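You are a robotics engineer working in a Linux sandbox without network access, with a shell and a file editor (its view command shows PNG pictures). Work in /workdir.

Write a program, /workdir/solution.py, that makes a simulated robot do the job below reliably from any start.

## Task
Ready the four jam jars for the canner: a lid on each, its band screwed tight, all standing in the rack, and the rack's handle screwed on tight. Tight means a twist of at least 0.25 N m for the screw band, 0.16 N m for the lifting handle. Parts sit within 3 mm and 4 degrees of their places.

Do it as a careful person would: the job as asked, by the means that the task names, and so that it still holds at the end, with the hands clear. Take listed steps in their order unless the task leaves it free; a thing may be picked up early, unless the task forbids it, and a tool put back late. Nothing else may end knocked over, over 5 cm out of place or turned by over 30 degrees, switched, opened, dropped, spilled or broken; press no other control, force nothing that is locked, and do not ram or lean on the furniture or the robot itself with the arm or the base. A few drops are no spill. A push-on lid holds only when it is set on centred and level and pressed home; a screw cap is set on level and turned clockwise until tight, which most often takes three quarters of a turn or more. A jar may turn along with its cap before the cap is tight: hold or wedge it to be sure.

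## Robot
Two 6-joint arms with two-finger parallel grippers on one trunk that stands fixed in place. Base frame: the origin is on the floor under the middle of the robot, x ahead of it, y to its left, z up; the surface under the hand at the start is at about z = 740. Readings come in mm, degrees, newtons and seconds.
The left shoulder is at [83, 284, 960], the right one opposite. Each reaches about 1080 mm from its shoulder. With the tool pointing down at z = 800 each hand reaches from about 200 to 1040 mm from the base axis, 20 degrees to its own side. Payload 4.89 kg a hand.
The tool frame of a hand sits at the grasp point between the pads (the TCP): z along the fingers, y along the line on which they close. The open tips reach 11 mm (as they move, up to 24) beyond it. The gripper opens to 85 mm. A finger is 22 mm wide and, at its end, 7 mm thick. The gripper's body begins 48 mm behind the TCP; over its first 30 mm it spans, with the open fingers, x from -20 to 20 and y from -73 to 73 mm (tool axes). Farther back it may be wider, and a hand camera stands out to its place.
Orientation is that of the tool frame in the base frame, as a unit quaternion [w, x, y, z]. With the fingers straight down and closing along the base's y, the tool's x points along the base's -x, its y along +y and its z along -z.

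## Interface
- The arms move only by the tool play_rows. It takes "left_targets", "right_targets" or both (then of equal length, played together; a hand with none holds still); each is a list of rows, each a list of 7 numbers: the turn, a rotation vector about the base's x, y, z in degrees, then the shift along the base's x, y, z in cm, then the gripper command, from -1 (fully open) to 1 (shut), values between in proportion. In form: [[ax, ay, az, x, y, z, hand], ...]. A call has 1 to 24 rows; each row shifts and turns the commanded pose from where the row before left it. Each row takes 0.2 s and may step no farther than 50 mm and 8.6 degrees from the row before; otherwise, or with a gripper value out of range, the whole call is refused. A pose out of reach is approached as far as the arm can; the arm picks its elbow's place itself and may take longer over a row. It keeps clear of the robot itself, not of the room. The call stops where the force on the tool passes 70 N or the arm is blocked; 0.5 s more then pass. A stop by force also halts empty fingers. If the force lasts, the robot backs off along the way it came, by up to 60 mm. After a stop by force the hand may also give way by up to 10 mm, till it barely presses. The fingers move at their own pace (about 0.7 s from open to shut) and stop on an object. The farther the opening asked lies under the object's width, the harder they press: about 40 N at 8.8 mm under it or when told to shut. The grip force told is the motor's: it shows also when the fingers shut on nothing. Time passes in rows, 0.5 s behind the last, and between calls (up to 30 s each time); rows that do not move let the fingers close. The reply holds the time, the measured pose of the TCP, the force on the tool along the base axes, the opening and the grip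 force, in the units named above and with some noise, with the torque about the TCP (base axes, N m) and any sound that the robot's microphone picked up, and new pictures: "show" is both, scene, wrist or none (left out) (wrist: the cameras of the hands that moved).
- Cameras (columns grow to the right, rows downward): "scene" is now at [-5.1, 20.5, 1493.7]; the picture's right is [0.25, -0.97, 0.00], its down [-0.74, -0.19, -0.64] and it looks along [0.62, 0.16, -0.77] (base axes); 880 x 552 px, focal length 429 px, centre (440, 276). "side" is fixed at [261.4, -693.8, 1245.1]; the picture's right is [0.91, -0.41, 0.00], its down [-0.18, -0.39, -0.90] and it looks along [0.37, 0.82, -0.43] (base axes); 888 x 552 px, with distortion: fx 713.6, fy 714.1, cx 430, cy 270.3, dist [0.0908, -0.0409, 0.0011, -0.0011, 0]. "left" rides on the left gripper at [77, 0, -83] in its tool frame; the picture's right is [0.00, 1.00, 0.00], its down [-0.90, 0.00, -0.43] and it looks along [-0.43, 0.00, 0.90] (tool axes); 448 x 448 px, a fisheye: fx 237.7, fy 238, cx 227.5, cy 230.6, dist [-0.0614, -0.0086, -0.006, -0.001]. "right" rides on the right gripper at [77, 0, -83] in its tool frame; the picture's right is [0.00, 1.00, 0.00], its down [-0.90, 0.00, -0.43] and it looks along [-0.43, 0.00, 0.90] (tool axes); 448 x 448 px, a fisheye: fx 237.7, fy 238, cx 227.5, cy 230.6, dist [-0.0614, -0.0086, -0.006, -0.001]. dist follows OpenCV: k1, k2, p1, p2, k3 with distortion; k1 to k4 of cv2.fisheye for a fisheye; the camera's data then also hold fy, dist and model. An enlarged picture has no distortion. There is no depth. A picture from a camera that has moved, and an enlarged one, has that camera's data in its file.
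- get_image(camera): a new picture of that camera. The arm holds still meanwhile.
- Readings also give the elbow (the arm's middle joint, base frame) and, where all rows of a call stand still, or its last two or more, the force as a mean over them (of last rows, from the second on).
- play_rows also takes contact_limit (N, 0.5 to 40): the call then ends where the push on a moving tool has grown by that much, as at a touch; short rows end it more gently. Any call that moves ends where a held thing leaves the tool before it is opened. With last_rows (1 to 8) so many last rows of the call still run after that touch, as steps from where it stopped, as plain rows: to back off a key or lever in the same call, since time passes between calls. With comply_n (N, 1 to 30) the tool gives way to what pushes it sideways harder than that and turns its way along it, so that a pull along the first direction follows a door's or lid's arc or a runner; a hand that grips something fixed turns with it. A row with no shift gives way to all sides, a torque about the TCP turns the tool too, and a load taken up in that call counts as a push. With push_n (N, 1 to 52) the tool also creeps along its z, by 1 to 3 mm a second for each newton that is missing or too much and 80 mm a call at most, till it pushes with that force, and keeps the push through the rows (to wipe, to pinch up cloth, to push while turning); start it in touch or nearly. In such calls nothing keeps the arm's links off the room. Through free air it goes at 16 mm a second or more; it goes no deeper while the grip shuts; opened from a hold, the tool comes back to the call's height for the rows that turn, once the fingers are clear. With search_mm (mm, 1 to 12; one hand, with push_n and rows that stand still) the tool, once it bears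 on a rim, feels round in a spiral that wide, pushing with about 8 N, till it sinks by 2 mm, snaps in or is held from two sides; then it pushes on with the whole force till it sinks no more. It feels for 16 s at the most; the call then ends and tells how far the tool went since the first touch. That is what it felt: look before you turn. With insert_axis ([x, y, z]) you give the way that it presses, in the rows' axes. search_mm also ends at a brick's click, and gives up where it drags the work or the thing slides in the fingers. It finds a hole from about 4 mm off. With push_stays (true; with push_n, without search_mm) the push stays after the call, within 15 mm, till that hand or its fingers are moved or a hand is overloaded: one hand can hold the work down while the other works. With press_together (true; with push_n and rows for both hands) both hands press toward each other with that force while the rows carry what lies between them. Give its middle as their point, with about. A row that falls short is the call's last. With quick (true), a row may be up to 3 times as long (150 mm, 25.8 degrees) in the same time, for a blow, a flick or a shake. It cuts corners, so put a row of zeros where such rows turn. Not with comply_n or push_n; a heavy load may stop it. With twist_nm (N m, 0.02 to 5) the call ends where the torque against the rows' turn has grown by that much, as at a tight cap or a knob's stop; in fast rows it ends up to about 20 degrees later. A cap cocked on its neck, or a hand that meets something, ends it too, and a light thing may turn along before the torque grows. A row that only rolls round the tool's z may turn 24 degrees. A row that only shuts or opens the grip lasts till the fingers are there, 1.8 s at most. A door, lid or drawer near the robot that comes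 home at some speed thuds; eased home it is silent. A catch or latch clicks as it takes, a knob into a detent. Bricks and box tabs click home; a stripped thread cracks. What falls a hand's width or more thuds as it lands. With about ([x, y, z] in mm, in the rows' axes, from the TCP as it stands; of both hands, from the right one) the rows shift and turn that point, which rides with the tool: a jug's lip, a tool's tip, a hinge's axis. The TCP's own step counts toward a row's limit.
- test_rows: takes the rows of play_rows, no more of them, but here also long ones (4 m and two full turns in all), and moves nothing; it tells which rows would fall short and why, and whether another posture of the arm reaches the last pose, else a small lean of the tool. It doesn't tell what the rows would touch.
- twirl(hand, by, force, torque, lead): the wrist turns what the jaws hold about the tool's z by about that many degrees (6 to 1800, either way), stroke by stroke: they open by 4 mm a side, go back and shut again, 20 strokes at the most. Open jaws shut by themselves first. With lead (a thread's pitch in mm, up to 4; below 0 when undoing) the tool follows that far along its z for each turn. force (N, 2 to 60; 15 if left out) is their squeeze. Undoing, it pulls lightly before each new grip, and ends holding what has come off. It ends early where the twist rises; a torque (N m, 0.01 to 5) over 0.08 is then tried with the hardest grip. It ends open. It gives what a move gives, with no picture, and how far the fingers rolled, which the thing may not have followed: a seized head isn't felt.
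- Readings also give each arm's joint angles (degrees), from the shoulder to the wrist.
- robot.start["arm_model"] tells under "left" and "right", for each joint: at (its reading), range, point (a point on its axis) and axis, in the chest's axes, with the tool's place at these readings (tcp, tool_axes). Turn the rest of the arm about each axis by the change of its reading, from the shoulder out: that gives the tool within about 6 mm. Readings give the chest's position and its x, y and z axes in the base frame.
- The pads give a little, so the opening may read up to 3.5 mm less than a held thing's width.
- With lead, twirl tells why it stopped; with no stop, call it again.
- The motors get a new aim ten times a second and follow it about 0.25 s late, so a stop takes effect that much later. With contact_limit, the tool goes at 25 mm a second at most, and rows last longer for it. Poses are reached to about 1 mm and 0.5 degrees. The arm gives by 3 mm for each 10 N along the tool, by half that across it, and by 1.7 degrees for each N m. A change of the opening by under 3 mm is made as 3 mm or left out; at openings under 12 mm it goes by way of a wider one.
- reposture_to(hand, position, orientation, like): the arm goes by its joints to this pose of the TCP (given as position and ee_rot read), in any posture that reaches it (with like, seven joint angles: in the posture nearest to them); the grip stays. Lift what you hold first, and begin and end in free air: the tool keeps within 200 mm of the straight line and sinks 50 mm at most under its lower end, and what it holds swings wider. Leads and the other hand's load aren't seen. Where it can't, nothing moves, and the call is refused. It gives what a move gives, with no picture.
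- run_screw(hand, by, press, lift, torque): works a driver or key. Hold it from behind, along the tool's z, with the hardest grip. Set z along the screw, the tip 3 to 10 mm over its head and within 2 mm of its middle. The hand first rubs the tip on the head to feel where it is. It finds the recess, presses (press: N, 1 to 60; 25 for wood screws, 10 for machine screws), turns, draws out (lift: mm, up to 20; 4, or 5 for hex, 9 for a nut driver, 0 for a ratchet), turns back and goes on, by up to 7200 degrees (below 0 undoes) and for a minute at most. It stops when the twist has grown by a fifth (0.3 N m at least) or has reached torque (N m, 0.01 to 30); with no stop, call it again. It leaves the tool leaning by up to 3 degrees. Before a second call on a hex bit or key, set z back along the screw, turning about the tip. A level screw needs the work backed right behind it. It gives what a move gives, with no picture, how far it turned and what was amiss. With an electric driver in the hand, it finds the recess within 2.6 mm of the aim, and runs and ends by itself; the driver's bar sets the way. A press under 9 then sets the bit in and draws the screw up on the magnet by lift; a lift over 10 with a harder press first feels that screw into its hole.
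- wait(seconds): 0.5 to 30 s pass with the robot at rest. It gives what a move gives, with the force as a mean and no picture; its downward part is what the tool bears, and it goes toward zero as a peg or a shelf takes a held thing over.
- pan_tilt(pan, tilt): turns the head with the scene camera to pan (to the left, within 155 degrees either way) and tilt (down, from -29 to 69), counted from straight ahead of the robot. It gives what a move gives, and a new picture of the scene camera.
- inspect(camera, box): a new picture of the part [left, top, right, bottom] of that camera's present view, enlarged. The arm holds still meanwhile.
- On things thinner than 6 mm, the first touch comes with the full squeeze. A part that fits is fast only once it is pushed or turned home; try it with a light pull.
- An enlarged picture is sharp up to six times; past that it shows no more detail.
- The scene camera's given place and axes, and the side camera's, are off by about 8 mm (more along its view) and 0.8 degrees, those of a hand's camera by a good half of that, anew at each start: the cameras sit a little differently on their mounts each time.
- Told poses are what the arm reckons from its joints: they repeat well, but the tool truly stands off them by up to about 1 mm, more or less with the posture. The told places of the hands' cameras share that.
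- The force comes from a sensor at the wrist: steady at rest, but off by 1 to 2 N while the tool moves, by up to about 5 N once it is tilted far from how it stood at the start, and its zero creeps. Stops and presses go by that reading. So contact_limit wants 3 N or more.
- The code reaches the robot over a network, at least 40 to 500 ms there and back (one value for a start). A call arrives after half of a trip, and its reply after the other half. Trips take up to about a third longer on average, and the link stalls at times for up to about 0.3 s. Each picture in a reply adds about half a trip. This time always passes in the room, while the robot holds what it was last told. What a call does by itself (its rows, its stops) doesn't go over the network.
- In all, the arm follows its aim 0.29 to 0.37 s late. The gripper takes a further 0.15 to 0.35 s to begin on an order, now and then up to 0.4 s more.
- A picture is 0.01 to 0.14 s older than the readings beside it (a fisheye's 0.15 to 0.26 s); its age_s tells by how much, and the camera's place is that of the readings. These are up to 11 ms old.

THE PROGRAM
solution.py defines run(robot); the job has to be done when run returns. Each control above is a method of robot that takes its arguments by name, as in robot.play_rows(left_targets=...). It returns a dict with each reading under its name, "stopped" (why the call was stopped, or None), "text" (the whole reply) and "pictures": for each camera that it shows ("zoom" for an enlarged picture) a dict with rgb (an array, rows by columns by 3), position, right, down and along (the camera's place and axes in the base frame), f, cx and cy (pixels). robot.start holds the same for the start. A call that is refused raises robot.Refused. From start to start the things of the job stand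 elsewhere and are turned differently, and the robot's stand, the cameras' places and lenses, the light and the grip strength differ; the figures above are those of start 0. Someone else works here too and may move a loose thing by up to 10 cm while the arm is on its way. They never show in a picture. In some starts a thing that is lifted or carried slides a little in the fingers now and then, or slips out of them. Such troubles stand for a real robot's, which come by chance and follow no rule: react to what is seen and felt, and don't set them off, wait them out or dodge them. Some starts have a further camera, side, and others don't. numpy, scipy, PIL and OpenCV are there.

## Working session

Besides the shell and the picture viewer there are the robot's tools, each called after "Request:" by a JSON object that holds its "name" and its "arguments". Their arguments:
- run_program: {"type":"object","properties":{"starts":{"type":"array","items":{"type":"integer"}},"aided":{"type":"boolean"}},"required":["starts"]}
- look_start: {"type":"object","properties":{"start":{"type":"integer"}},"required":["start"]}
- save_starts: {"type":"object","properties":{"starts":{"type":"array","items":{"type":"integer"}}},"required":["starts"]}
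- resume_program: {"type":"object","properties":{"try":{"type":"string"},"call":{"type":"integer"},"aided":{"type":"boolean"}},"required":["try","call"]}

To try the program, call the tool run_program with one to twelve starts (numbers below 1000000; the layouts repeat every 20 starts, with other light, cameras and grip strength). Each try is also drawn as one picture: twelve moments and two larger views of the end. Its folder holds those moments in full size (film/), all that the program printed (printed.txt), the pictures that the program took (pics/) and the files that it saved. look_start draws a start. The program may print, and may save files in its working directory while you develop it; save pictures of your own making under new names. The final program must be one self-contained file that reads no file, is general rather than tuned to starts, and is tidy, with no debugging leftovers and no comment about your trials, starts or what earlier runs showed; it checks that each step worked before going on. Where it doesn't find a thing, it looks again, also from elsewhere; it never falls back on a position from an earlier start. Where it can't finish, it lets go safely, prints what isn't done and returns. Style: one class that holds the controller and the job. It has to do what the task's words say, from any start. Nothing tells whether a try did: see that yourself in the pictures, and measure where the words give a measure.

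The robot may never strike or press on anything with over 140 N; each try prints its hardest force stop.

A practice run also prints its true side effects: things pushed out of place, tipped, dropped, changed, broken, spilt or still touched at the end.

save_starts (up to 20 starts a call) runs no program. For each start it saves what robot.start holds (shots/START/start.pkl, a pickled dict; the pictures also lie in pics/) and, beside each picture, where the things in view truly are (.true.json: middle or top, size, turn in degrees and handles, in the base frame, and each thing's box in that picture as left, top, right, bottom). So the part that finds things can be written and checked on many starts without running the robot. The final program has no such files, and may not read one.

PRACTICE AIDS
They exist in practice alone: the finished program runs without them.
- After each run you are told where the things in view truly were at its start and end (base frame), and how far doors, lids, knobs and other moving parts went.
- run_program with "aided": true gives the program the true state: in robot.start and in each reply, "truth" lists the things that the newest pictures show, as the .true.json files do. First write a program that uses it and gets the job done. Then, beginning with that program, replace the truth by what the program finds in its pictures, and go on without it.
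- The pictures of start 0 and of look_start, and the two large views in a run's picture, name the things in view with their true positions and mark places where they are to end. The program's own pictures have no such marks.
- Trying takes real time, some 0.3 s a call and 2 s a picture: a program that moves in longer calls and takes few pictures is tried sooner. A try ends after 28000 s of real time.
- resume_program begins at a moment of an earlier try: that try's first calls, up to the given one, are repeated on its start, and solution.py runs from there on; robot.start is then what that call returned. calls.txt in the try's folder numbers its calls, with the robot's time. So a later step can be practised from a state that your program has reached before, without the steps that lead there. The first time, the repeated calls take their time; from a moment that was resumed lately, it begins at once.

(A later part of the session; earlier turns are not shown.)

View /workdir/tmp/g0.png

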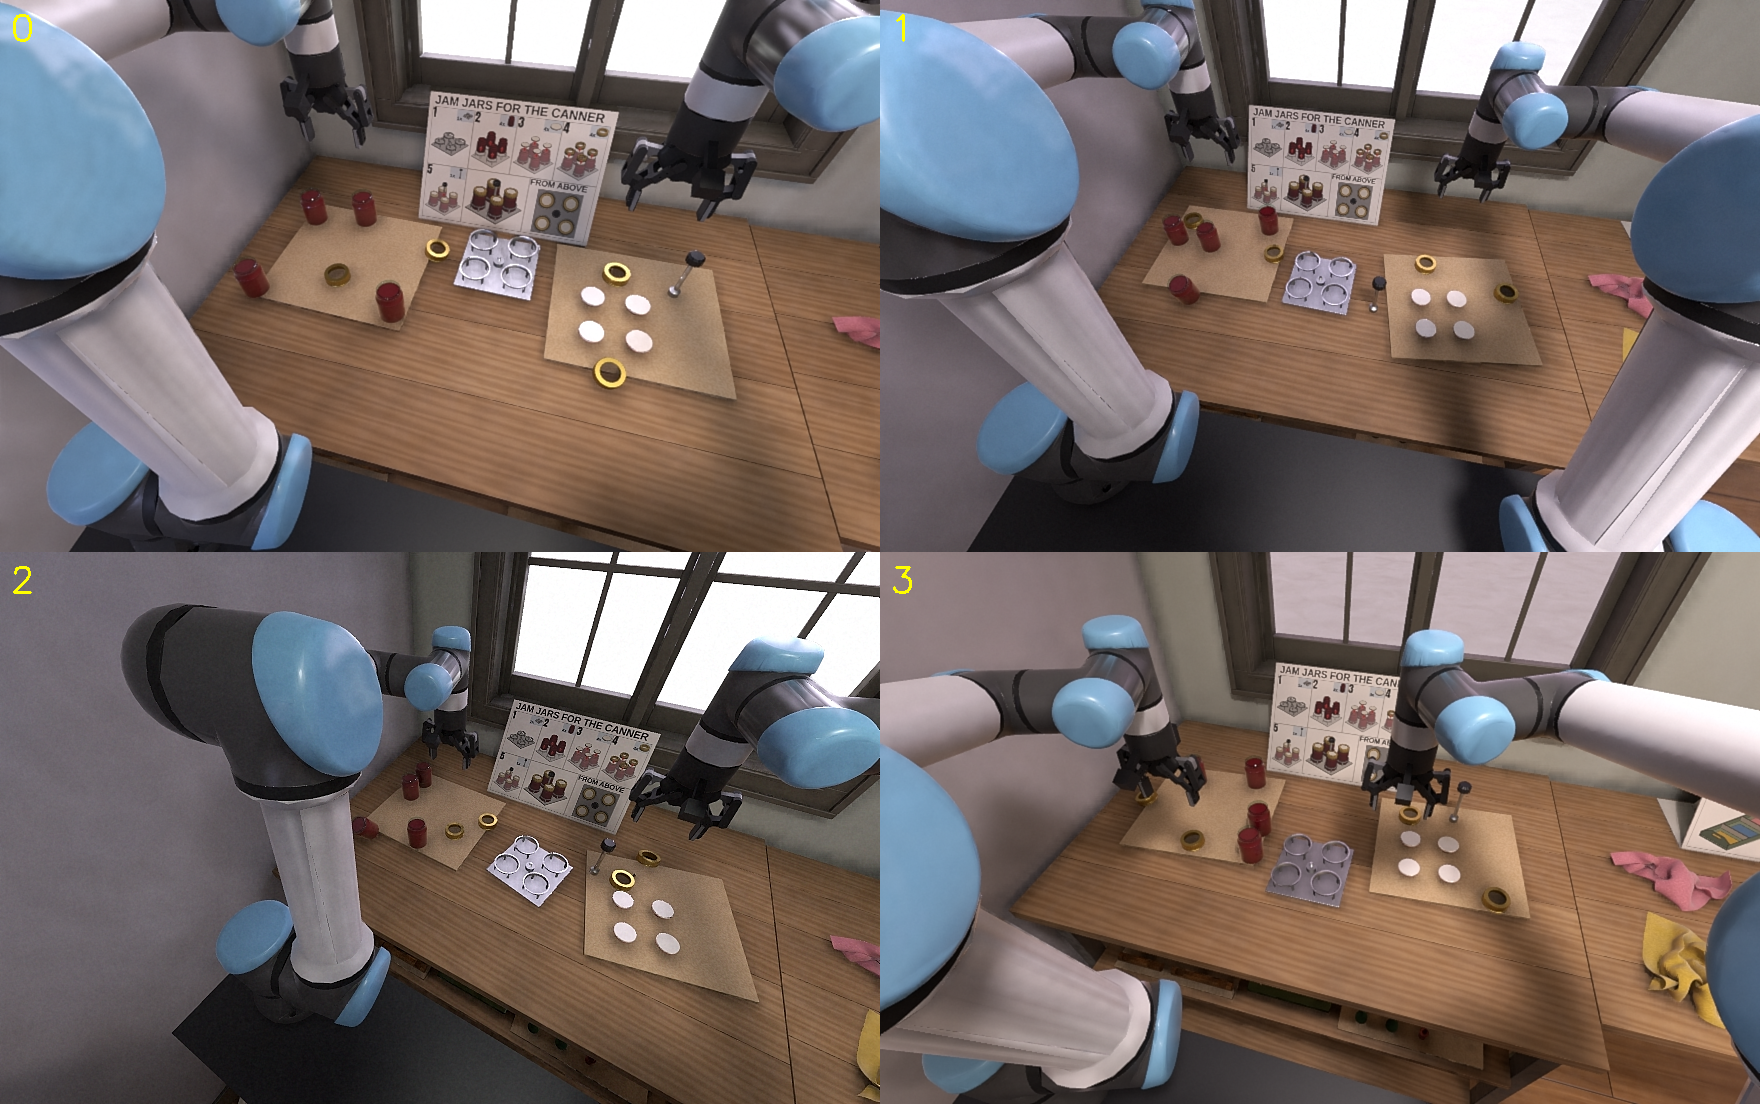

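View /workdir/tmp/g1.png

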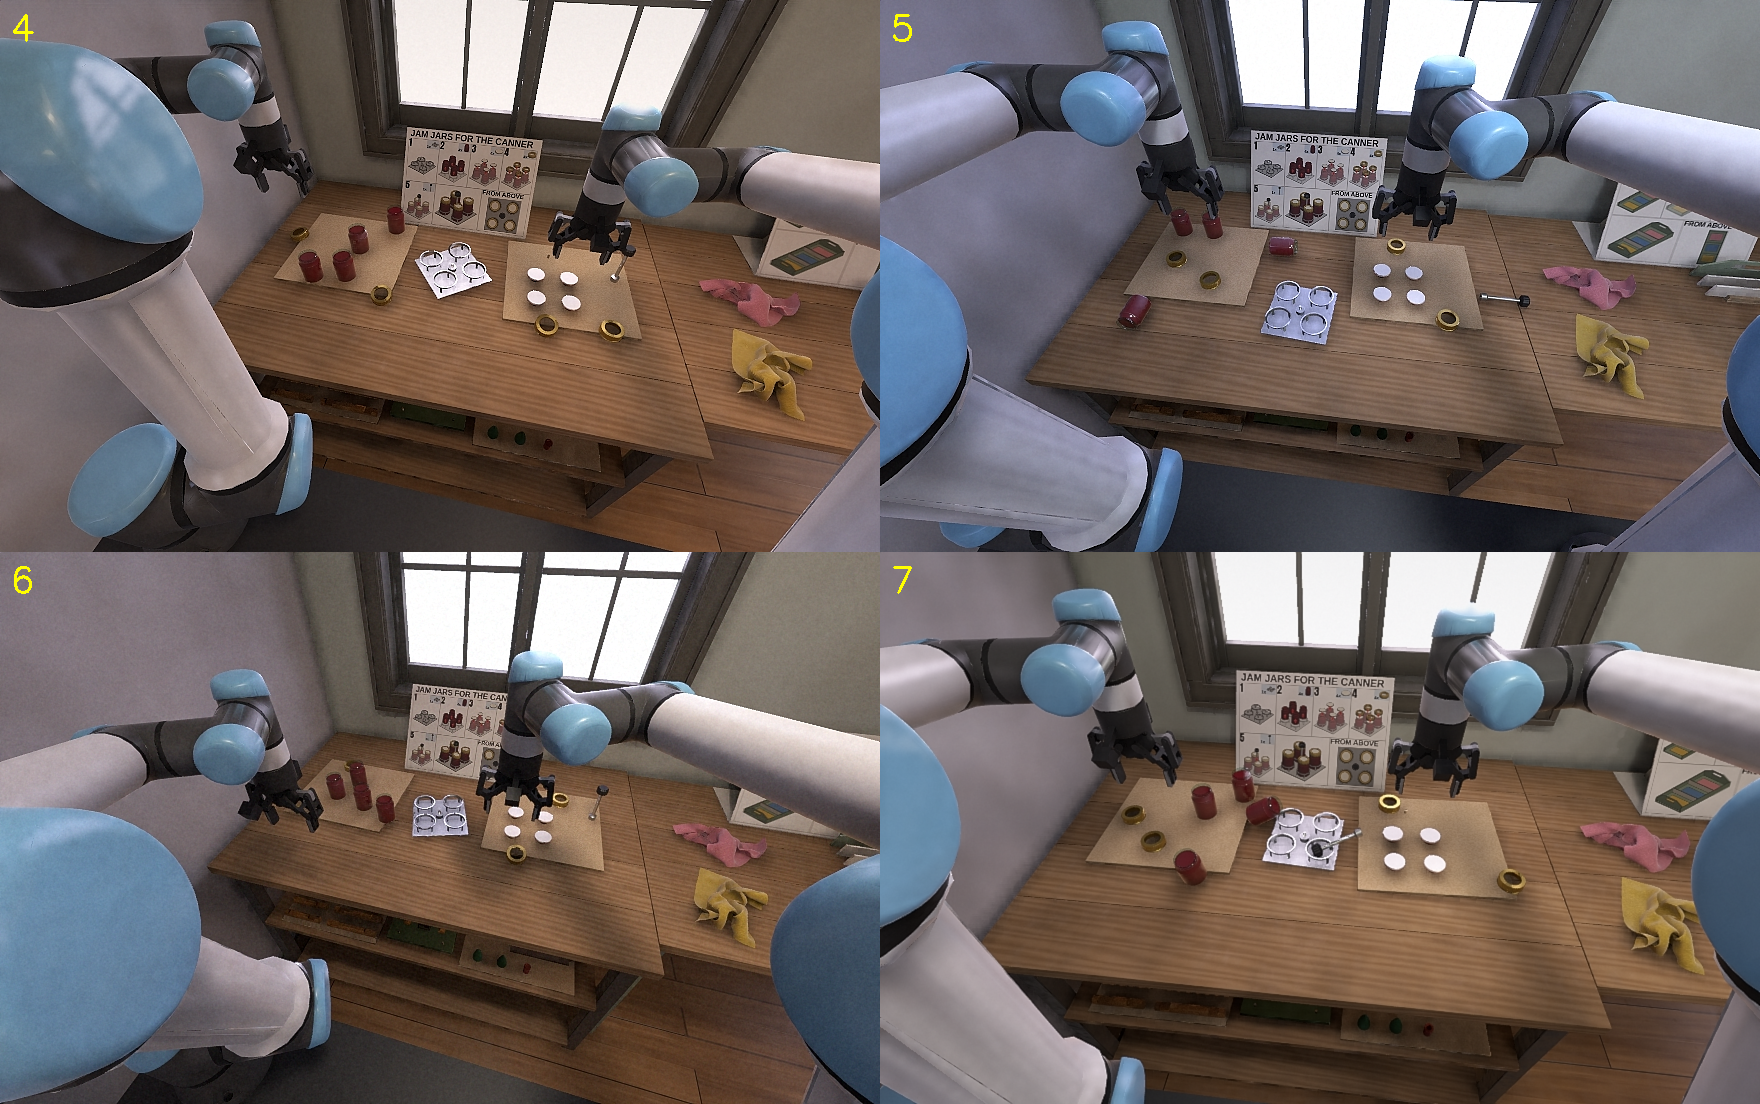

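View /workdir/tmp/g2.png

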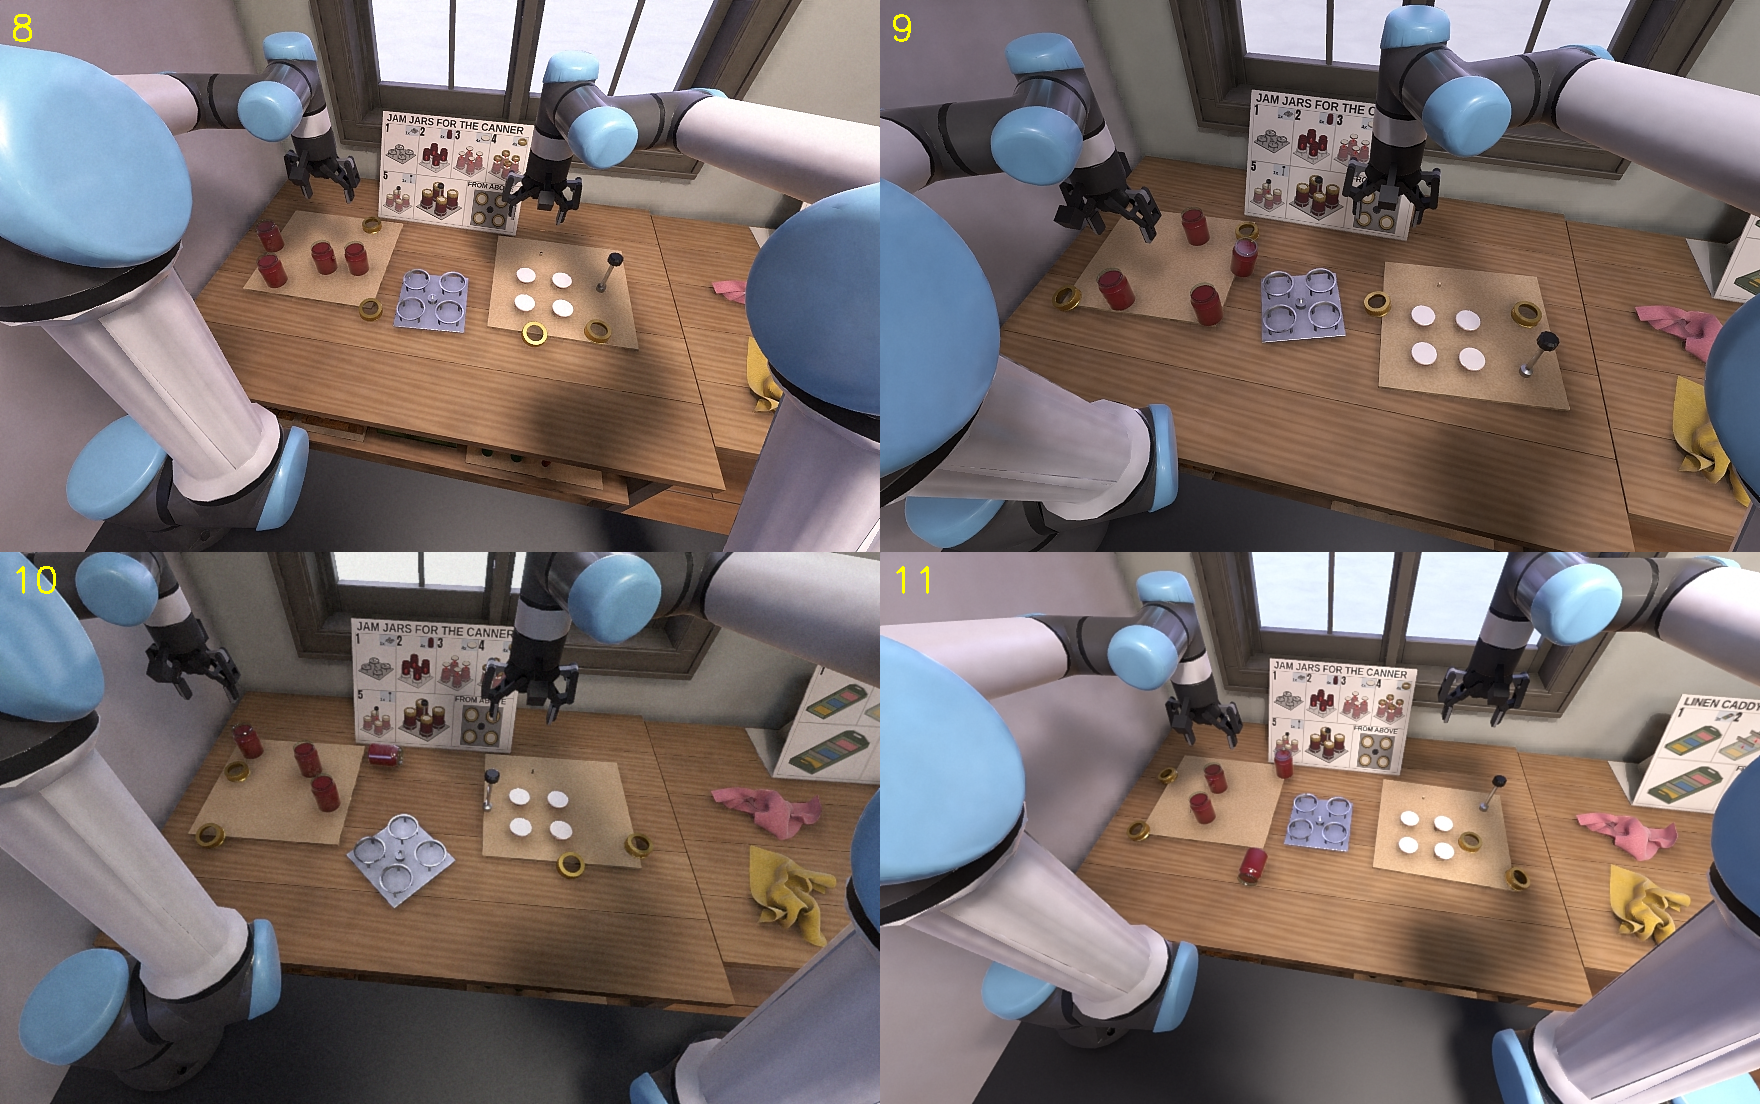

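```bash
cd /workdir; python3 -c "
import json,glob
for s in range(20):
    T={}
    for f in sorted(glob.glob(f'shots/{s}/pics/*.true.json')):
        for t in json.load(open(f))['things']:
            T[(t['name'],tuple(t['centre']))]=t
    print('==',s)
    from collections import defaultdict
    D=defaultdict(list)
    for (n,c),t in T.items(): D[n].append(t)
    for n in sorted(D):
        print('  ',n,D[n][0]['size'],' '.join('(%d,%d,%d%s%s)'%(*t['centre'],' t%d'%t['tilt'] if t.get('tilt') else '', ' y%d'%t['yaw'] if 'board' in n or 'rack' in n else '') for t in D[n]))
"
```

```text
== 0
   canning rack [170.0, 170.0, 33.0] (683,73,756 y179)
   jam jar [56.0, 56.0, 82.0] (479,579,790) (749,424,790) (491,266,790) (724,549,790)
   jar board [345.0, 320.0, 9.0] (617,407,744 y-91)
   jar lid [49.0, 49.0, 10.0] (532,-135,766) (532,-225,766) (622,-135,766) (622,-225,766)
   lid board [345.0, 320.0, 21.0] (622,-225,750 y-90)
   lifting handle [32.0, 32.0, 123.0] (686,-305,810)
   screw band [57.0, 57.0, 18.0] (554,418,758) (684,221,756 t13) (455,-173,757 t16) (706,-185,758)
== 1
   canning rack [170.0, 170.0, 33.0] (550,107,756 y87)
   jam jar [56.0, 56.0, 82.0] (622,441,790) (439,435,786 t13) (630,542,790) (718,292,790)
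   jar board [345.0, 320.0, 9.0] (622,405,744 y-90)
   jar lid [49.0, 49.0, 10.0] (444,-165,766) (455,-254,766) (533,-154,766) (544,-243,766)
   lid board [345.0, 320.0, 21.0] (544,-243,750 y-83)
   lifting handle [32.0, 32.0, 123.0] (493,-40,801)
   screw band [57.0, 57.0, 18.0] (619,253,758) (707,530,758) (656,-170,758) (593,-376,758)
== 2
   canning rack [170.0, 170.0, 33.0] (598,112,756 y-15)
   jam jar [56.0, 56.0, 82.0] (529,429,790) (693,558,790) (768,554,790) (473,576,788 t33)
   jar board [345.0, 320.0, 9.0] (662,448,744 y-93)
   jar lid [49.0, 49.0, 10.0] (514,-141,766) (532,-229,766) (602,-122,766) (620,-210,766)
   lid board [345.0, 320.0, 21.0] (620,-210,750 y-78)
   lifting handle [32.0, 32.0, 123.0] (668,-44,810)
   screw band [57.0, 57.0, 18.0] (614,353,758) (698,283,758) (670,-113,758) (785,-164,756 t14)
== 3
   canning rack [170.0, 170.0, 33.0] (569,178,756 y90)
   jam jar [56.0, 56.0, 82.0] (570,326,790) (825,411,790) (655,335,790) (788,577,790)
   jar board [345.0, 320.0, 9.0] (693,497,744 y-86)
   jar lid [49.0, 49.0, 10.0] (616,-41,766) (621,-131,766) (706,-35,766) (711,-125,766)
   lid board [345.0, 320.0, 21.0] (711,-125,750 y-87)
   lifting handle [32.0, 32.0, 123.0] (819,-138,810)
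   screw band [57.0, 57.0, 18.0] (686,678,756 t15) (572,482,758) (584,-234,758) (799,-26,758)
== 4
   canning rack [170.0, 170.0, 33.0] (752,135,756 y37)
   jam jar [56.0, 56.0, 82.0] (781,428,790) (663,426,790) (897,346,790) (641,515,790)
   jar board [345.0, 320.0, 9.0] (772,455,744 y-90)
   jar lid [49.0, 49.0, 10.0] (674,-105,766) (676,-195,766) (764,-103,766) (766,-193,766)
   lid board [345.0, 320.0, 21.0] (766,-193,750 y-89)
   lifting handle [32.0, 32.0, 123.0] (807,-325,810)
   screw band [57.0, 57.0, 18.0] (802,640,756 t14) (608,303,756 t14) (613,-292,758) (597,-133,756 t15)
== 5
   canning rack [170.0, 170.0, 33.0] (561,129,756 y85)
   jam jar [56.0, 56.0, 82.0] (491,552,768 t90) (838,454,790) (838,556,790) (787,215,768 t90)
   jar board [345.0, 320.0, 9.0] (722,455,744 y-90)
   jar lid [49.0, 49.0, 10.0] (632,-85,766) (632,-175,766) (722,-85,766) (722,-175,766)
   lid board [345.0, 320.0, 21.0] (722,-175,750 y-90)
   lifting handle [32.0, 32.0, 123.0] (668,-419,754 t87)
   screw band [57.0, 57.0, 18.0] (704,528,758) (633,399,758) (574,-254,758) (842,-130,758)
== 6
   canning rack [170.0, 170.0, 33.0] (812,249,756 y17)
   jam jar [56.0, 56.0, 82.0] (761,410,790) (826,613,790) (796,501,790) (909,571,790)
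   jar lid [49.0, 49.0, 10.0] (782,15,766) (782,-75,766) (872,15,766) (872,-75,766)
   lid board [345.0, 320.0, 21.0] (872,-75,750 y-90)
   lifting handle [32.0, 32.0, 123.0] (925,-221,810)
   screw band [57.0, 57.0, 18.0] (743,716,758) (990,639,758) (982,-120,758) (703,-7,756 t15)
== 7
   canning rack [170.0, 170.0, 33.0] (737,125,756 y-94)
   jam jar [56.0, 56.0, 82.0] (590,359,786 t14) (792,234,784 t55) (878,308,790) (802,391,790)
   jar board [345.0, 320.0, 9.0] (772,455,744 y-90)
   jar lid [49.0, 49.0, 10.0] (669,-91,766) (671,-181,766) (759,-88,766) (761,-178,766)
   lid board [345.0, 320.0, 21.0] (761,-178,750 y-88)
   lifting handle [32.0, 32.0, 123.0] (703,44,782 t109)
   screw band [57.0, 57.0, 18.0] (682,486,758) (768,573,758) (880,-82,758) (647,-347,758)
== 8
   canning rack [170.0, 170.0, 33.0] (563,139,756 y-176)
   jam jar [56.0, 56.0, 82.0] (551,550,790) (618,438,790) (630,353,790) (669,616,790)
   jar board [345.0, 320.0, 9.0] (672,455,744 y-90)
   jar lid [49.0, 49.0, 10.0] (582,-85,766) (582,-175,766) (672,-85,766) (672,-175,766)
   lid board [345.0, 320.0, 21.0] (672,-175,750 y-90)
   lifting handle [32.0, 32.0, 123.0] (675,-276,810)
   screw band [57.0, 57.0, 18.0] (798,369,758) (504,281,754 t10) (538,-256,758) (504,-112,756 t16)
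== 9
   canning rack [170.0, 170.0, 33.0] (549,187,756 y-72)
   jam jar [56.0, 56.0, 82.0] (478,365,790) (474,564,790) (689,480,790) (622,336,786 t15)
   jar board [345.0, 320.0, 9.0] (610,528,744 y-87)
   jar lid [49.0, 49.0, 10.0] (474,-76,766) (482,-165,766) (564,-68,766) (572,-158,766)
   lid board [345.0, 320.0, 21.0] (572,-158,750 y-85)
   lifting handle [32.0, 32.0, 123.0] (486,-268,810)
   screw band [57.0, 57.0, 18.0] (451,682,756 t14) (730,369,758) (624,-280,758) (583,27,756 t14)
== 10
   canning rack [170.0, 170.0, 33.0] (441,125,756 y-43)
   jam jar [56.0, 56.0, 82.0] (572,315,790) (726,558,790) (676,387,790) (730,203,768 t90)
   jar board [345.0, 320.0, 9.0] (619,442,744 y-90)
   jar lid [49.0, 49.0, 10.0] (532,-135,766) (532,-225,766) (622,-135,766) (622,-225,766)
   lid board [345.0, 320.0, 21.0] (622,-225,750 y-90)
   lifting handle [32.0, 32.0, 123.0] (593,-60,810)
   screw band [57.0, 57.0, 18.0] (648,569,758) (453,554,757 t16) (514,-396,758) (450,-241,756 t14)
== 11
   canning rack [170.0, 170.0, 33.0] (570,98,756 y91)
   jam jar [56.0, 56.0, 82.0] (540,416,790) (746,235,790) (655,418,790) (393,239,768 t90)
   jar board [345.0, 320.0, 9.0] (622,405,744 y-90)
   jar lid [49.0, 49.0, 10.0] (514,-140,766) (510,-230,766) (604,-144,766) (600,-234,766)
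   lid board [345.0, 320.0, 21.0] (600,-234,750 y-93)
   lifting handle [32.0, 32.0, 123.0] (686,-356,810)
   screw band [57.0, 57.0, 18.0] (465,579,755 t11) (676,587,756 t15) (461,-404,757 t17) (556,-303,758)
== 12
   canning rack [170.0, 170.0, 33.0] (624,82,756 y-88)
   jam jar [56.0, 56.0, 82.0] (587,639,768 t90) (555,426,790) (548,239,790) (440,547,786 t14)
   jar board [345.0, 320.0, 9.0] (622,405,744 y-90)
   jar lid [49.0, 49.0, 10.0] (504,-182,766) (511,-272,766) (593,-175,766) (601,-264,766)
   lid board [345.0, 320.0, 21.0] (601,-264,750 y-85)
   lifting handle [32.0, 32.0, 123.0] (515,-366,810)
   screw band [57.0, 57.0, 18.0] (728,368,758) (698,564,758) (559,-91,758 t18) (753,-309,758)
== 13
   canning rack [170.0, 170.0, 33.0] (697,143,756 y-75)
   jam jar [56.0, 56.0, 82.0] (649,423,790) (523,273,790) (742,328,790) (789,438,790)
   jar board [345.0, 320.0, 9.0] (645,460,744 y-83)
   jar lid [49.0, 49.0, 10.0] (542,-82,766) (547,-172,766) (632,-77,766) (637,-167,766)
   lid board [345.0, 320.0, 21.0] (637,-167,750 y-87)
   lifting handle [32.0, 32.0, 123.0] (514,-241,810)
   screw band [57.0, 57.0, 18.0] (646,331,758) (702,566,758) (551,-356,756 t14) (635,-306,758)
== 14
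   canning rack [170.0, 170.0, 33.0] (670,70,756 y-107)
   jam jar [56.0, 56.0, 82.0] (441,445,786 t15) (504,311,790) (740,249,790) (723,465,790)
   jar board [345.0, 320.0, 9.0] (622,405,744 y-90)
   jar lid [49.0, 49.0, 10.0] (532,-135,766) (532,-225,766) (622,-135,766) (622,-225,766)
   lid board [345.0, 320.0, 21.0] (622,-225,750 y-90)
   lifting handle [32.0, 32.0, 123.0] (732,-146,810)
   screw band [57.0, 57.0, 18.0] (470,522,758) (632,465,758) (498,-394,758) (643,-374,758)
== 15
   canning rack [170.0, 170.0, 33.0] (552,188,756 y-45)
   jam jar [56.0, 56.0, 82.0] (592,451,790) (594,638,790) (593,363,790) (718,547,790)
   jar board [345.0, 320.0, 9.0] (673,509,744 y-90)
   jar lid [49.0, 49.0, 10.0] (615,-51,766) (620,-141,766) (705,-46,766) (710,-136,766)
   lid board [345.0, 320.0, 21.0] (710,-136,750 y-87)
   lifting handle [32.0, 32.0, 123.0] (842,-106,810)
   screw band [57.0, 57.0, 18.0] (805,459,758) (712,651,758) (771,-299,758) (561,-296,756 t15)
== 16
   canning rack [170.0, 170.0, 33.0] (567,80,756 y-65)
   jam jar [56.0, 56.0, 82.0] (481,389,790) (566,437,790) (691,263,790) (658,385,790)
   jar board [345.0, 320.0, 9.0] (589,416,744 y-91)
   jar lid [49.0, 49.0, 10.0] (480,-148,766) (475,-238,766) (570,-153,766) (565,-243,766)
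   lid board [345.0, 320.0, 21.0] (565,-243,750 y-93)
   lifting handle [32.0, 32.0, 123.0] (515,-336,810)
   screw band [57.0, 57.0, 18.0] (507,590,758) (680,537,758) (536,-410,758) (635,-380,758)
== 17
   canning rack [170.0, 170.0, 33.0] (654,76,756 y-162)
   jam jar [56.0, 56.0, 82.0] (590,403,790) (753,445,790) (497,570,790) (594,177,781 t64)
   jar board [345.0, 320.0, 9.0] (622,405,744 y-90)
   jar lid [49.0, 49.0, 10.0] (467,-147,766) (469,-237,766) (557,-146,766) (559,-236,766)
   lid board [345.0, 320.0, 21.0] (559,-236,750 y-89)
   lifting handle [32.0, 32.0, 123.0] (631,-378,810)
   screw band [57.0, 57.0, 18.0] (451,403,756 t14) (625,551,758) (545,-379,758) (650,-145,758)
== 18
   canning rack [170.0, 170.0, 33.0] (693,152,756 y-92)
   jam jar [56.0, 56.0, 82.0] (835,301,786 t14) (674,519,790) (674,375,790) (842,572,790)
   jar board [345.0, 320.0, 9.0] (717,493,744 y-89)
   jar lid [49.0, 49.0, 10.0] (541,-126,766) (548,-216,766) (631,-119,766) (638,-209,766)
   lid board [345.0, 320.0, 21.0] (638,-209,750 y-85)
   lifting handle [32.0, 32.0, 123.0] (550,6,801)
   screw band [57.0, 57.0, 18.0] (559,451,758) (813,450,758) (704,-46,758) (626,-334,758)
== 19
   canning rack [170.0, 170.0, 33.0] (699,146,756 y55)
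   jam jar [56.0, 56.0, 82.0] (561,377,790) (719,321,790) (800,506,790) (741,412,790)
   jar board [345.0, 320.0, 9.0] (704,472,744 y-87)
   jar lid [49.0, 49.0, 10.0] (632,-85,766) (632,-175,766) (722,-85,766) (722,-175,766)
   lid board [345.0, 320.0, 21.0] (722,-175,750 y-90)
   lifting handle [32.0, 32.0, 123.0] (615,-17,810)
   screw band [57.0, 57.0, 18.0] (553,562,758) (689,619,758) (833,-113,758) (550,-168,756 t14)
```

```bash
cd /workdir; python3 -c "
import pickle,cv2,numpy as np
ims=[]
for s in [2,7,12,17,5,1]:
    d=pickle.load(open(f'shots/{s}/start.pkl','rb'))
    im=d['pictures']['side']['rgb'][:,:,::-1].copy()
    im=cv2.resize(im,(666,414))
    cv2.putText(im,str(s),(10,40),0,1.2,(0,255,255),2)
    ims.append(im)
cv2.imwrite('tmp/a.png',np.vstack([np.hstack(ims[:2]),np.hstack(ims[2:4]),np.hstack(ims[4:])]))
"
cat > solution.py <<'E'
import numpy as np, cv2
def proj(p,X):
    d=np.array(X)-p['position']
    z=d@p['along']
    return p['cx']+p['f']*(d@p['right'])/z, p['cy']+p['f']*(d@p['down'])/z
def run(robot):
    print([m for m in dir(robot) if not m.startswith('_')])
    r=robot.inspect(camera='scene',box=[410,85,630,250])
    print(r['text']); print({k:v for k,v in r['pictures']['zoom'].items() if k!='rgb'}, r['pictures']['zoom']['rgb'].shape)
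    r=robot.inspect(camera='side',box=[480,80,780,380])
    r=robot.inspect(camera='side',box=[395,260,565,380])
    r=robot.inspect(camera='side',box=[560,370,730,520])
    r=robot.inspect(camera='side',box=[350,400,520,520])
    r=robot.inspect(camera='side',box=[240,215,380,310])
    print(r['text']); print({k:v for k,v in r['pictures']['zoom'].items() if k!='rgb'}, r['pictures']['zoom']['rgb'].shape)
    r=robot.inspect(camera='right',box=[150,130,300,280])
    print(r['text']); print({k:v for k,v in r['pictures']['zoom'].items() if k!='rgb'}, r['pictures']['zoom']['rgb'].shape)
    print(r.get('truth'))
E
```

```text
(no output)
```

View /workdir/tmp/a.png

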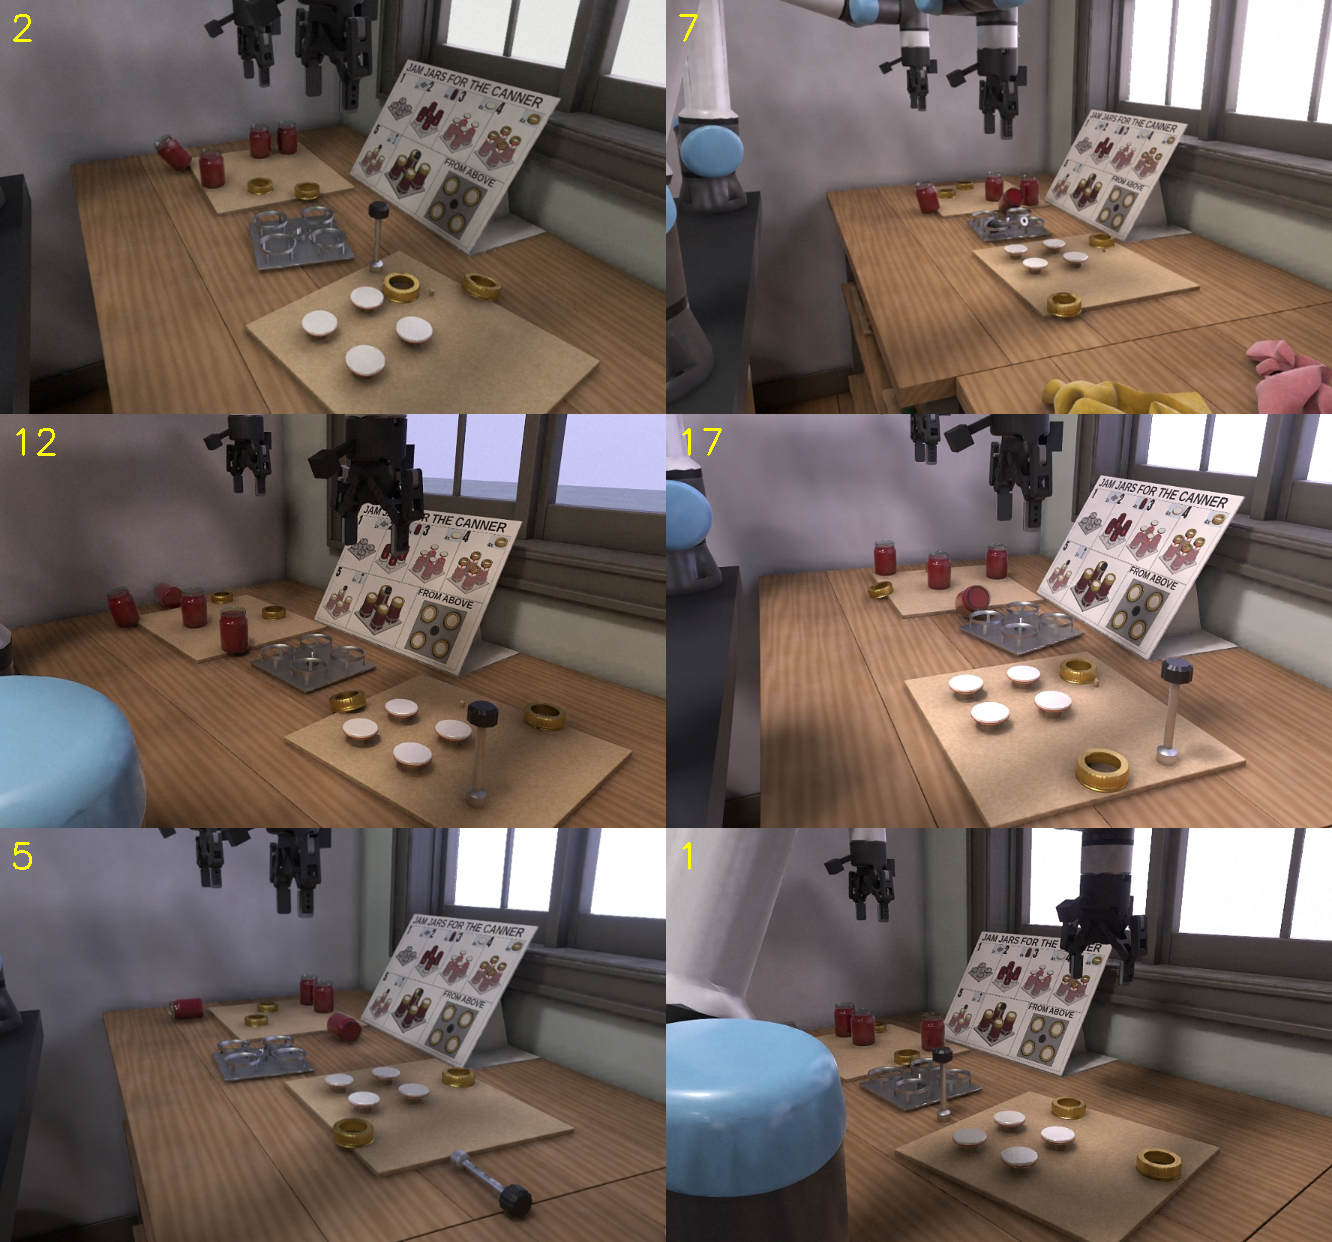

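Request:
{"name": "run_program", "arguments": {"starts": [0], "aided": true}}

```text
start 0: the program ran to its end; ended at 4 s after 7 calls; force stops 0; side effects: none; picture: runs/002_start0/film.png
truly, at the start (base frame, mm): canning rack middle [683.0, 73.0, 756.0], turned 179.0 degrees; jam jar middle [479.0, 579.0, 790.0], turned -28.0 degrees; jar lid middle [532.0, -135.0, 766.0], turned -90.0 degrees; jam jar middle [749.0, 424.0, 790.0], turned 97.0 degrees; jar lid middle [532.0, -225.0, 766.0], turned -90.0 degrees; jam jar middle [491.0, 266.0, 790.0], turned -162.0 degrees; jar lid middle [622.0, -135.0, 766.0], turned -90.0 degrees; jam jar middle [724.0, 549.0, 790.0], turned 29.0 degrees; jar lid middle [622.0, -225.0, 766.0], turned -90.0 degrees; screw band middle [554.0, 418.0, 758.0], turned 82.0 degrees; screw band middle [684.0, 221.0, 756.0], turned 45.0 degrees; screw band middle [455.0, -173.0, 757.0], turned -5.0 degrees; screw band middle [706.0, -185.0, 758.0], turned 53.0 degrees; lifting handle middle [686.0, -305.0, 810.0], turned -122.0 degrees; jar board middle [617.0, 407.0, 744.0], turned -91.0 degrees; lid board middle [622.0, -225.0, 750.0], turned -90.0 degrees
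truly, at the end (base frame, mm): canning rack middle [683.0, 73.0, 756.0], turned 179.0 degrees; jam jar middle [479.0, 579.0, 790.0], turned -28.0 degrees; jar lid middle [532.0, -135.0, 766.0], turned -90.0 degrees; jam jar middle [749.0, 424.0, 790.0], turned 97.0 degrees; jar lid middle [532.0, -225.0, 766.0], turned -90.0 degrees; jam jar middle [491.0, 266.0, 790.0], turned -162.0 degrees; jar lid middle [622.0, -135.0, 766.0], turned -90.0 degrees; jam jar middle [724.0, 549.0, 790.0], turned 29.0 degrees; jar lid middle [622.0, -225.0, 766.0], turned -90.0 degrees; screw band middle [554.0, 418.0, 758.0], turned 82.0 degrees; screw band middle [684.0, 221.0, 756.0], turned 45.0 degrees; screw band middle [455.0, -173.0, 757.0], turned -5.0 degrees; screw band middle [706.0, -185.0, 758.0], turned 53.0 degrees; lifting handle middle [686.0, -305.0, 810.0], turned -122.0 degrees; jar board middle [617.0, 407.0, 744.0], turned -91.0 degrees; lid board middle [622.0, -225.0, 750.0], turned -90.0 degrees
of its own
{'position': array([ 459. , -159.1, 1171.3]), 'right': array([-1.8e-03,  1.0e+00, -4.0e-04]), 'down': array([0.9032, 0.0019, 0.4291]), 'along': array([ 4.291e-01,  4.000e-04, -9.032e-01]), 'f': 627.8, 'cx': 232.0, 'cy': 304.9, 'age_s': 0.224} (448, 448, 3)
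[{'name': 'canning rack', 'centre': [683.0, 73.0, 756.0], 'size': [170.0, 170.0, 33.0], 'yaw': 179.0, 'tilt': 0, 'foot_top_z': [740.0, 773.0]}, {'name': 'jam jar', 'centre': [479.0, 579.0, 790.0], 'size': [56.0, 56.0, 82.0], 'yaw': -28.0, 'tilt': 0, 'foot_top_z': [749.0, 831.0]}, {'name': 'jar lid', 'centre': [532.0, -135.0, 766.0], 'size': [49.0, 49.0, 10.0], 'yaw': -90.0, 'tilt': 0, 'foot_top_z': [761.0, 771.0]}, {'name': 'jam jar', 'centre': [749.0, 424.0, 790.0], 'size': [56.0, 56.0, 82.0], 'yaw': 97.0, 'tilt': 0, 'foot_top_z': [749.0, 831.0]}, {'name': 'jar lid', 'centre': [532.0, -225.0, 766.0], 'size': [49.0, 49.0, 10.0], 'yaw': -90.0, 'tilt': 0, 'foot_top_z': [761.0, 771.0]}, {'name': 'jam jar', 'centre': [491.0, 266.0, 790.0], 'size': [56.0, 56.0, 82.0], 'yaw': -162.0, 'tilt': 0, 'foot_top_z': [749.0, 831.0]}, {'name': 'jar lid', 'centre': [622.0, -135.0, 766.0], 'size': [49.0, 49.0, 10.0], 'yaw': -90.0, 'tilt': 0, 'foot_top_z': [761.0, 771.0]}, {'name': 'jam jar', 'centre': [724.0, 549.0, 790.0], 'size': [56.0, 56.0, 82.0], 'yaw': 29.0, 'tilt': 0, 'foot_top_z': [749.0, 831.0]}, {'name': 'jar lid', 'centre': [622.0, -225.0, 766.0], 'size': [49.0, 49.0, 10.0], 'yaw': -90.0, 'tilt': 0, 'foot_top_z': [761.0, 771.0]}, {'name': 'screw band', 'centre': [554.0, 418.0, 758.0], 'size': [57.0, 57.0, 18.0], 'yaw': 82.0, 'tilt': 0, 'foot_top_z': [749.0, 767.0]}, {'name': 'screw band', 'centre': [684.0, 221.0, 756.0], 'size': [57.0, 57.0, 18.0], 'yaw': 45.0, 'tilt': 13, 'foot_top_z': [737.0, 774.0]}, {'name': 'screw band', 'centre': [455.0, -173.0, 757.0], 'size': [57.0, 57.0, 18.0], 'yaw': -5.0, 'tilt': 16, 'foot_top_z': [739.0, 774.0]}, {'name': 'screw band', 'centre': [706.0, -185.0, 758.0], 'size': [57.0, 57.0, 18.0], 'yaw': 53.0, 'tilt': 0, 'foot_top_z': [749.0, 767.0]},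 {'name': 'lifting handle', 'centre': [686.0, -305.0, 810.0], 'size': [32.0, 32.0, 123.0], 'yaw': -122.0, 'tilt': 0, 'foot_top_z': [749.0, 872.0]}, {'name': 'jar board', 'centre': [617.0, 407.0, 744.0], 'size': [345.0, 320.0, 9.0], 'yaw': -91.0, 'tilt': 0, 'foot_top_z': [740.0, 749.0]}, {'name': 'lid board', 'centre': [622.0, -225.0, 750.0], 'size': [345.0, 320.0, 21.0], 'yaw': -90.0, 'tilt': 0, 'foot_top_z': [740.0, 761.0]}]
```

```bash
cd /workdir; ls runs/002_start0 runs/002_start0/pics; head -c 2500 runs/002_start0/printed.txt; cat runs/002_start0/calls.txt; python3 -c "
import cv2,glob,numpy as np
fs=sorted(glob.glob('runs/002_start0/pics/*zoom*.png'))
print(fs,[cv2.imread(f).shape for f in fs])
"
```

```text
runs/002_start0:
calls.txt
film
film.png
pics
printed.txt
solution.py

runs/002_start0/pics:
000_left.json
000_left.png
000_right.json
000_right.png
000_scene.json
000_scene.png
000_side.json
000_side.png
001_zoom.json
001_zoom.png
002_zoom.json
002_zoom.png
003_zoom.json
003_zoom.png
004_zoom.json
004_zoom.png
005_zoom.json
005_zoom.png
006_zoom.json
006_zoom.png
007_zoom.json
007_zoom.png
['Refused', 'start']
3.35 times; it has an f, cx and cy of its own
{'position': array([  -5.1,   20.5, 1493.7]), 'right': array([ 0.2456, -0.9694,  0.    ]), 'down': array([-0.745 , -0.1888, -0.6398]), 'along': array([ 0.6202,  0.1571, -0.7686]), 'f': 1436.5, 'cx': 172.4, 'cy': 639.0, 'age_s': 0.109} (552, 880, 3)
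5.79 times; it has an f, cx and cy of its own
{'position': array([ 261.4, -693.8, 1245.1]), 'right': array([ 0.9104, -0.4137,  0.    ]), 'down': array([-0.1764, -0.3881, -0.9046]), 'along': array([ 0.3742,  0.8235, -0.4263]), 'f': 4131.8, 'cx': 1134.6, 'cy': 319.7, 'age_s': 0.107} (549, 888, 3)
2.64 times; it has an f, cx and cy of its own
{'position': array([ 459. , -159.1, 1171.3]), 'right': array([-1.8e-03,  1.0e+00, -4.0e-04]), 'down': array([0.9032, 0.0019, 0.4291]), 'along': array([ 4.291e-01,  4.000e-04, -9.032e-01]), 'f': 627.8, 'cx': 232.0, 'cy': 304.9, 'age_s': 0.224} (448, 448, 3)
[{'name': 'canning rack', 'centre': [683.0, 73.0, 756.0], 'size': [170.0, 170.0, 33.0], 'yaw': 179.0, 'tilt': 0, 'foot_top_z': [740.0, 773.0]}, {'name': 'jam jar', 'centre': [479.0, 579.0, 790.0], 'size': [56.0, 56.0, 82.0], 'yaw': -28.0, 'tilt': 0, 'foot_top_z': [749.0, 831.0]}, {'name': 'jar lid', 'centre': [532.0, -135.0, 766.0], 'size': [49.0, 49.0, 10.0], 'yaw': -90.0, 'tilt': 0, 'foot_top_z': [761.0, 771.0]}, {'name': 'jam jar', 'centre': [749.0, 424.0, 790.0], 'size': [56.0, 56.0, 82.0], 'yaw': 97.0, 'tilt': 0, 'foot_top_z': [749.0, 831.0]}, {'name': 'jar lid', 'centre': [532.0, -225.0, 766.0], 'size': [49.0, 49.0, 10.0], 'yaw': -90.0, 'tilt': 0, 'foot_top_z': [761.0, 771.0]}, {'name': 'jam jar', 'centre': [491.0, 266.0, 790.0], 'size': [56.0, 56.0, 82.0], 'yaw': -162.0, 'tilt': 0, 'foot_top_z': [749.0, 831.0]}, {'name': 'jar lid', 'centre': [622.0, -135.0, 766.0], 'size': [49.0, 49.0, 10.0], 'yaw': -90.0, 'tilt': 0, 'foot_top_z': [761.0, 771.0]}, {'name': 'jam jar', 'centre': [724.0, 549.0, 790.0], 'size': [56.0, 56.0, 82.0], 'yaw': 29.0, 'tilt': 0, 'foot_top_z': [749.0, 831.0]}, {'name': 'jar lid', 'centre': [622.0, -225.0, 766.0], 'size': [49.0, 49.0, 10.0], 'yaw': -90.0, 'tilt':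 0, 'foot_top_z': [761.0, 771.0]}, {'name': 'screw band', 'centre': [554.0, 418.0, 758.0], 'size': [57.0, 57.0, 18.0], 'yaw': 82.0, 'tilt': 0, 'foot_top_z': [749.0, 767.0]}, {'name': 'screw band', 'centre': [684.0, 221.0, 756.0], 'size': [57.0, 57.0, 18.0], 'yaw': 45.0, 'tilt': 13, 'foot_top_z': [737.0, 774.0]}, {'name': 'screw band', 'centre': [455.0, -173.0, 757.0], 'size'1 0.2 s inspect
2 0.8 s inspect
3 1.4 s inspect
4 2.0 s inspect
5 2.6 s inspect
6 3.2 s inspect
7 3.8 s inspect
['runs/002_start0/pics/001_zoom.png', 'runs/002_start0/pics/002_zoom.png', 'runs/002_start0/pics/003_zoom.png', 'runs/002_start0/pics/004_zoom.png', 'runs/002_start0/pics/005_zoom.png', 'runs/002_start0/pics/006_zoom.png', 'runs/002_start0/pics/007_zoom.png'] [(552, 880, 3), (549, 888, 3), (549, 888, 3), (549, 888, 3), (549, 888, 3), (549, 888, 3), (448, 448, 3)]
```

```bash
cd /workdir; python3 -c "
import cv2,glob,numpy as np
L=lambda i: cv2.imread(f'runs/002_start0/pics/00{i}_zoom.png')[:549,:880]
cv2.imwrite('tmp/a.png',np.vstack([np.hstack([L(1),L(3)]),np.hstack([L(4),L(6)])]))
"
```

```text
(no output)
```

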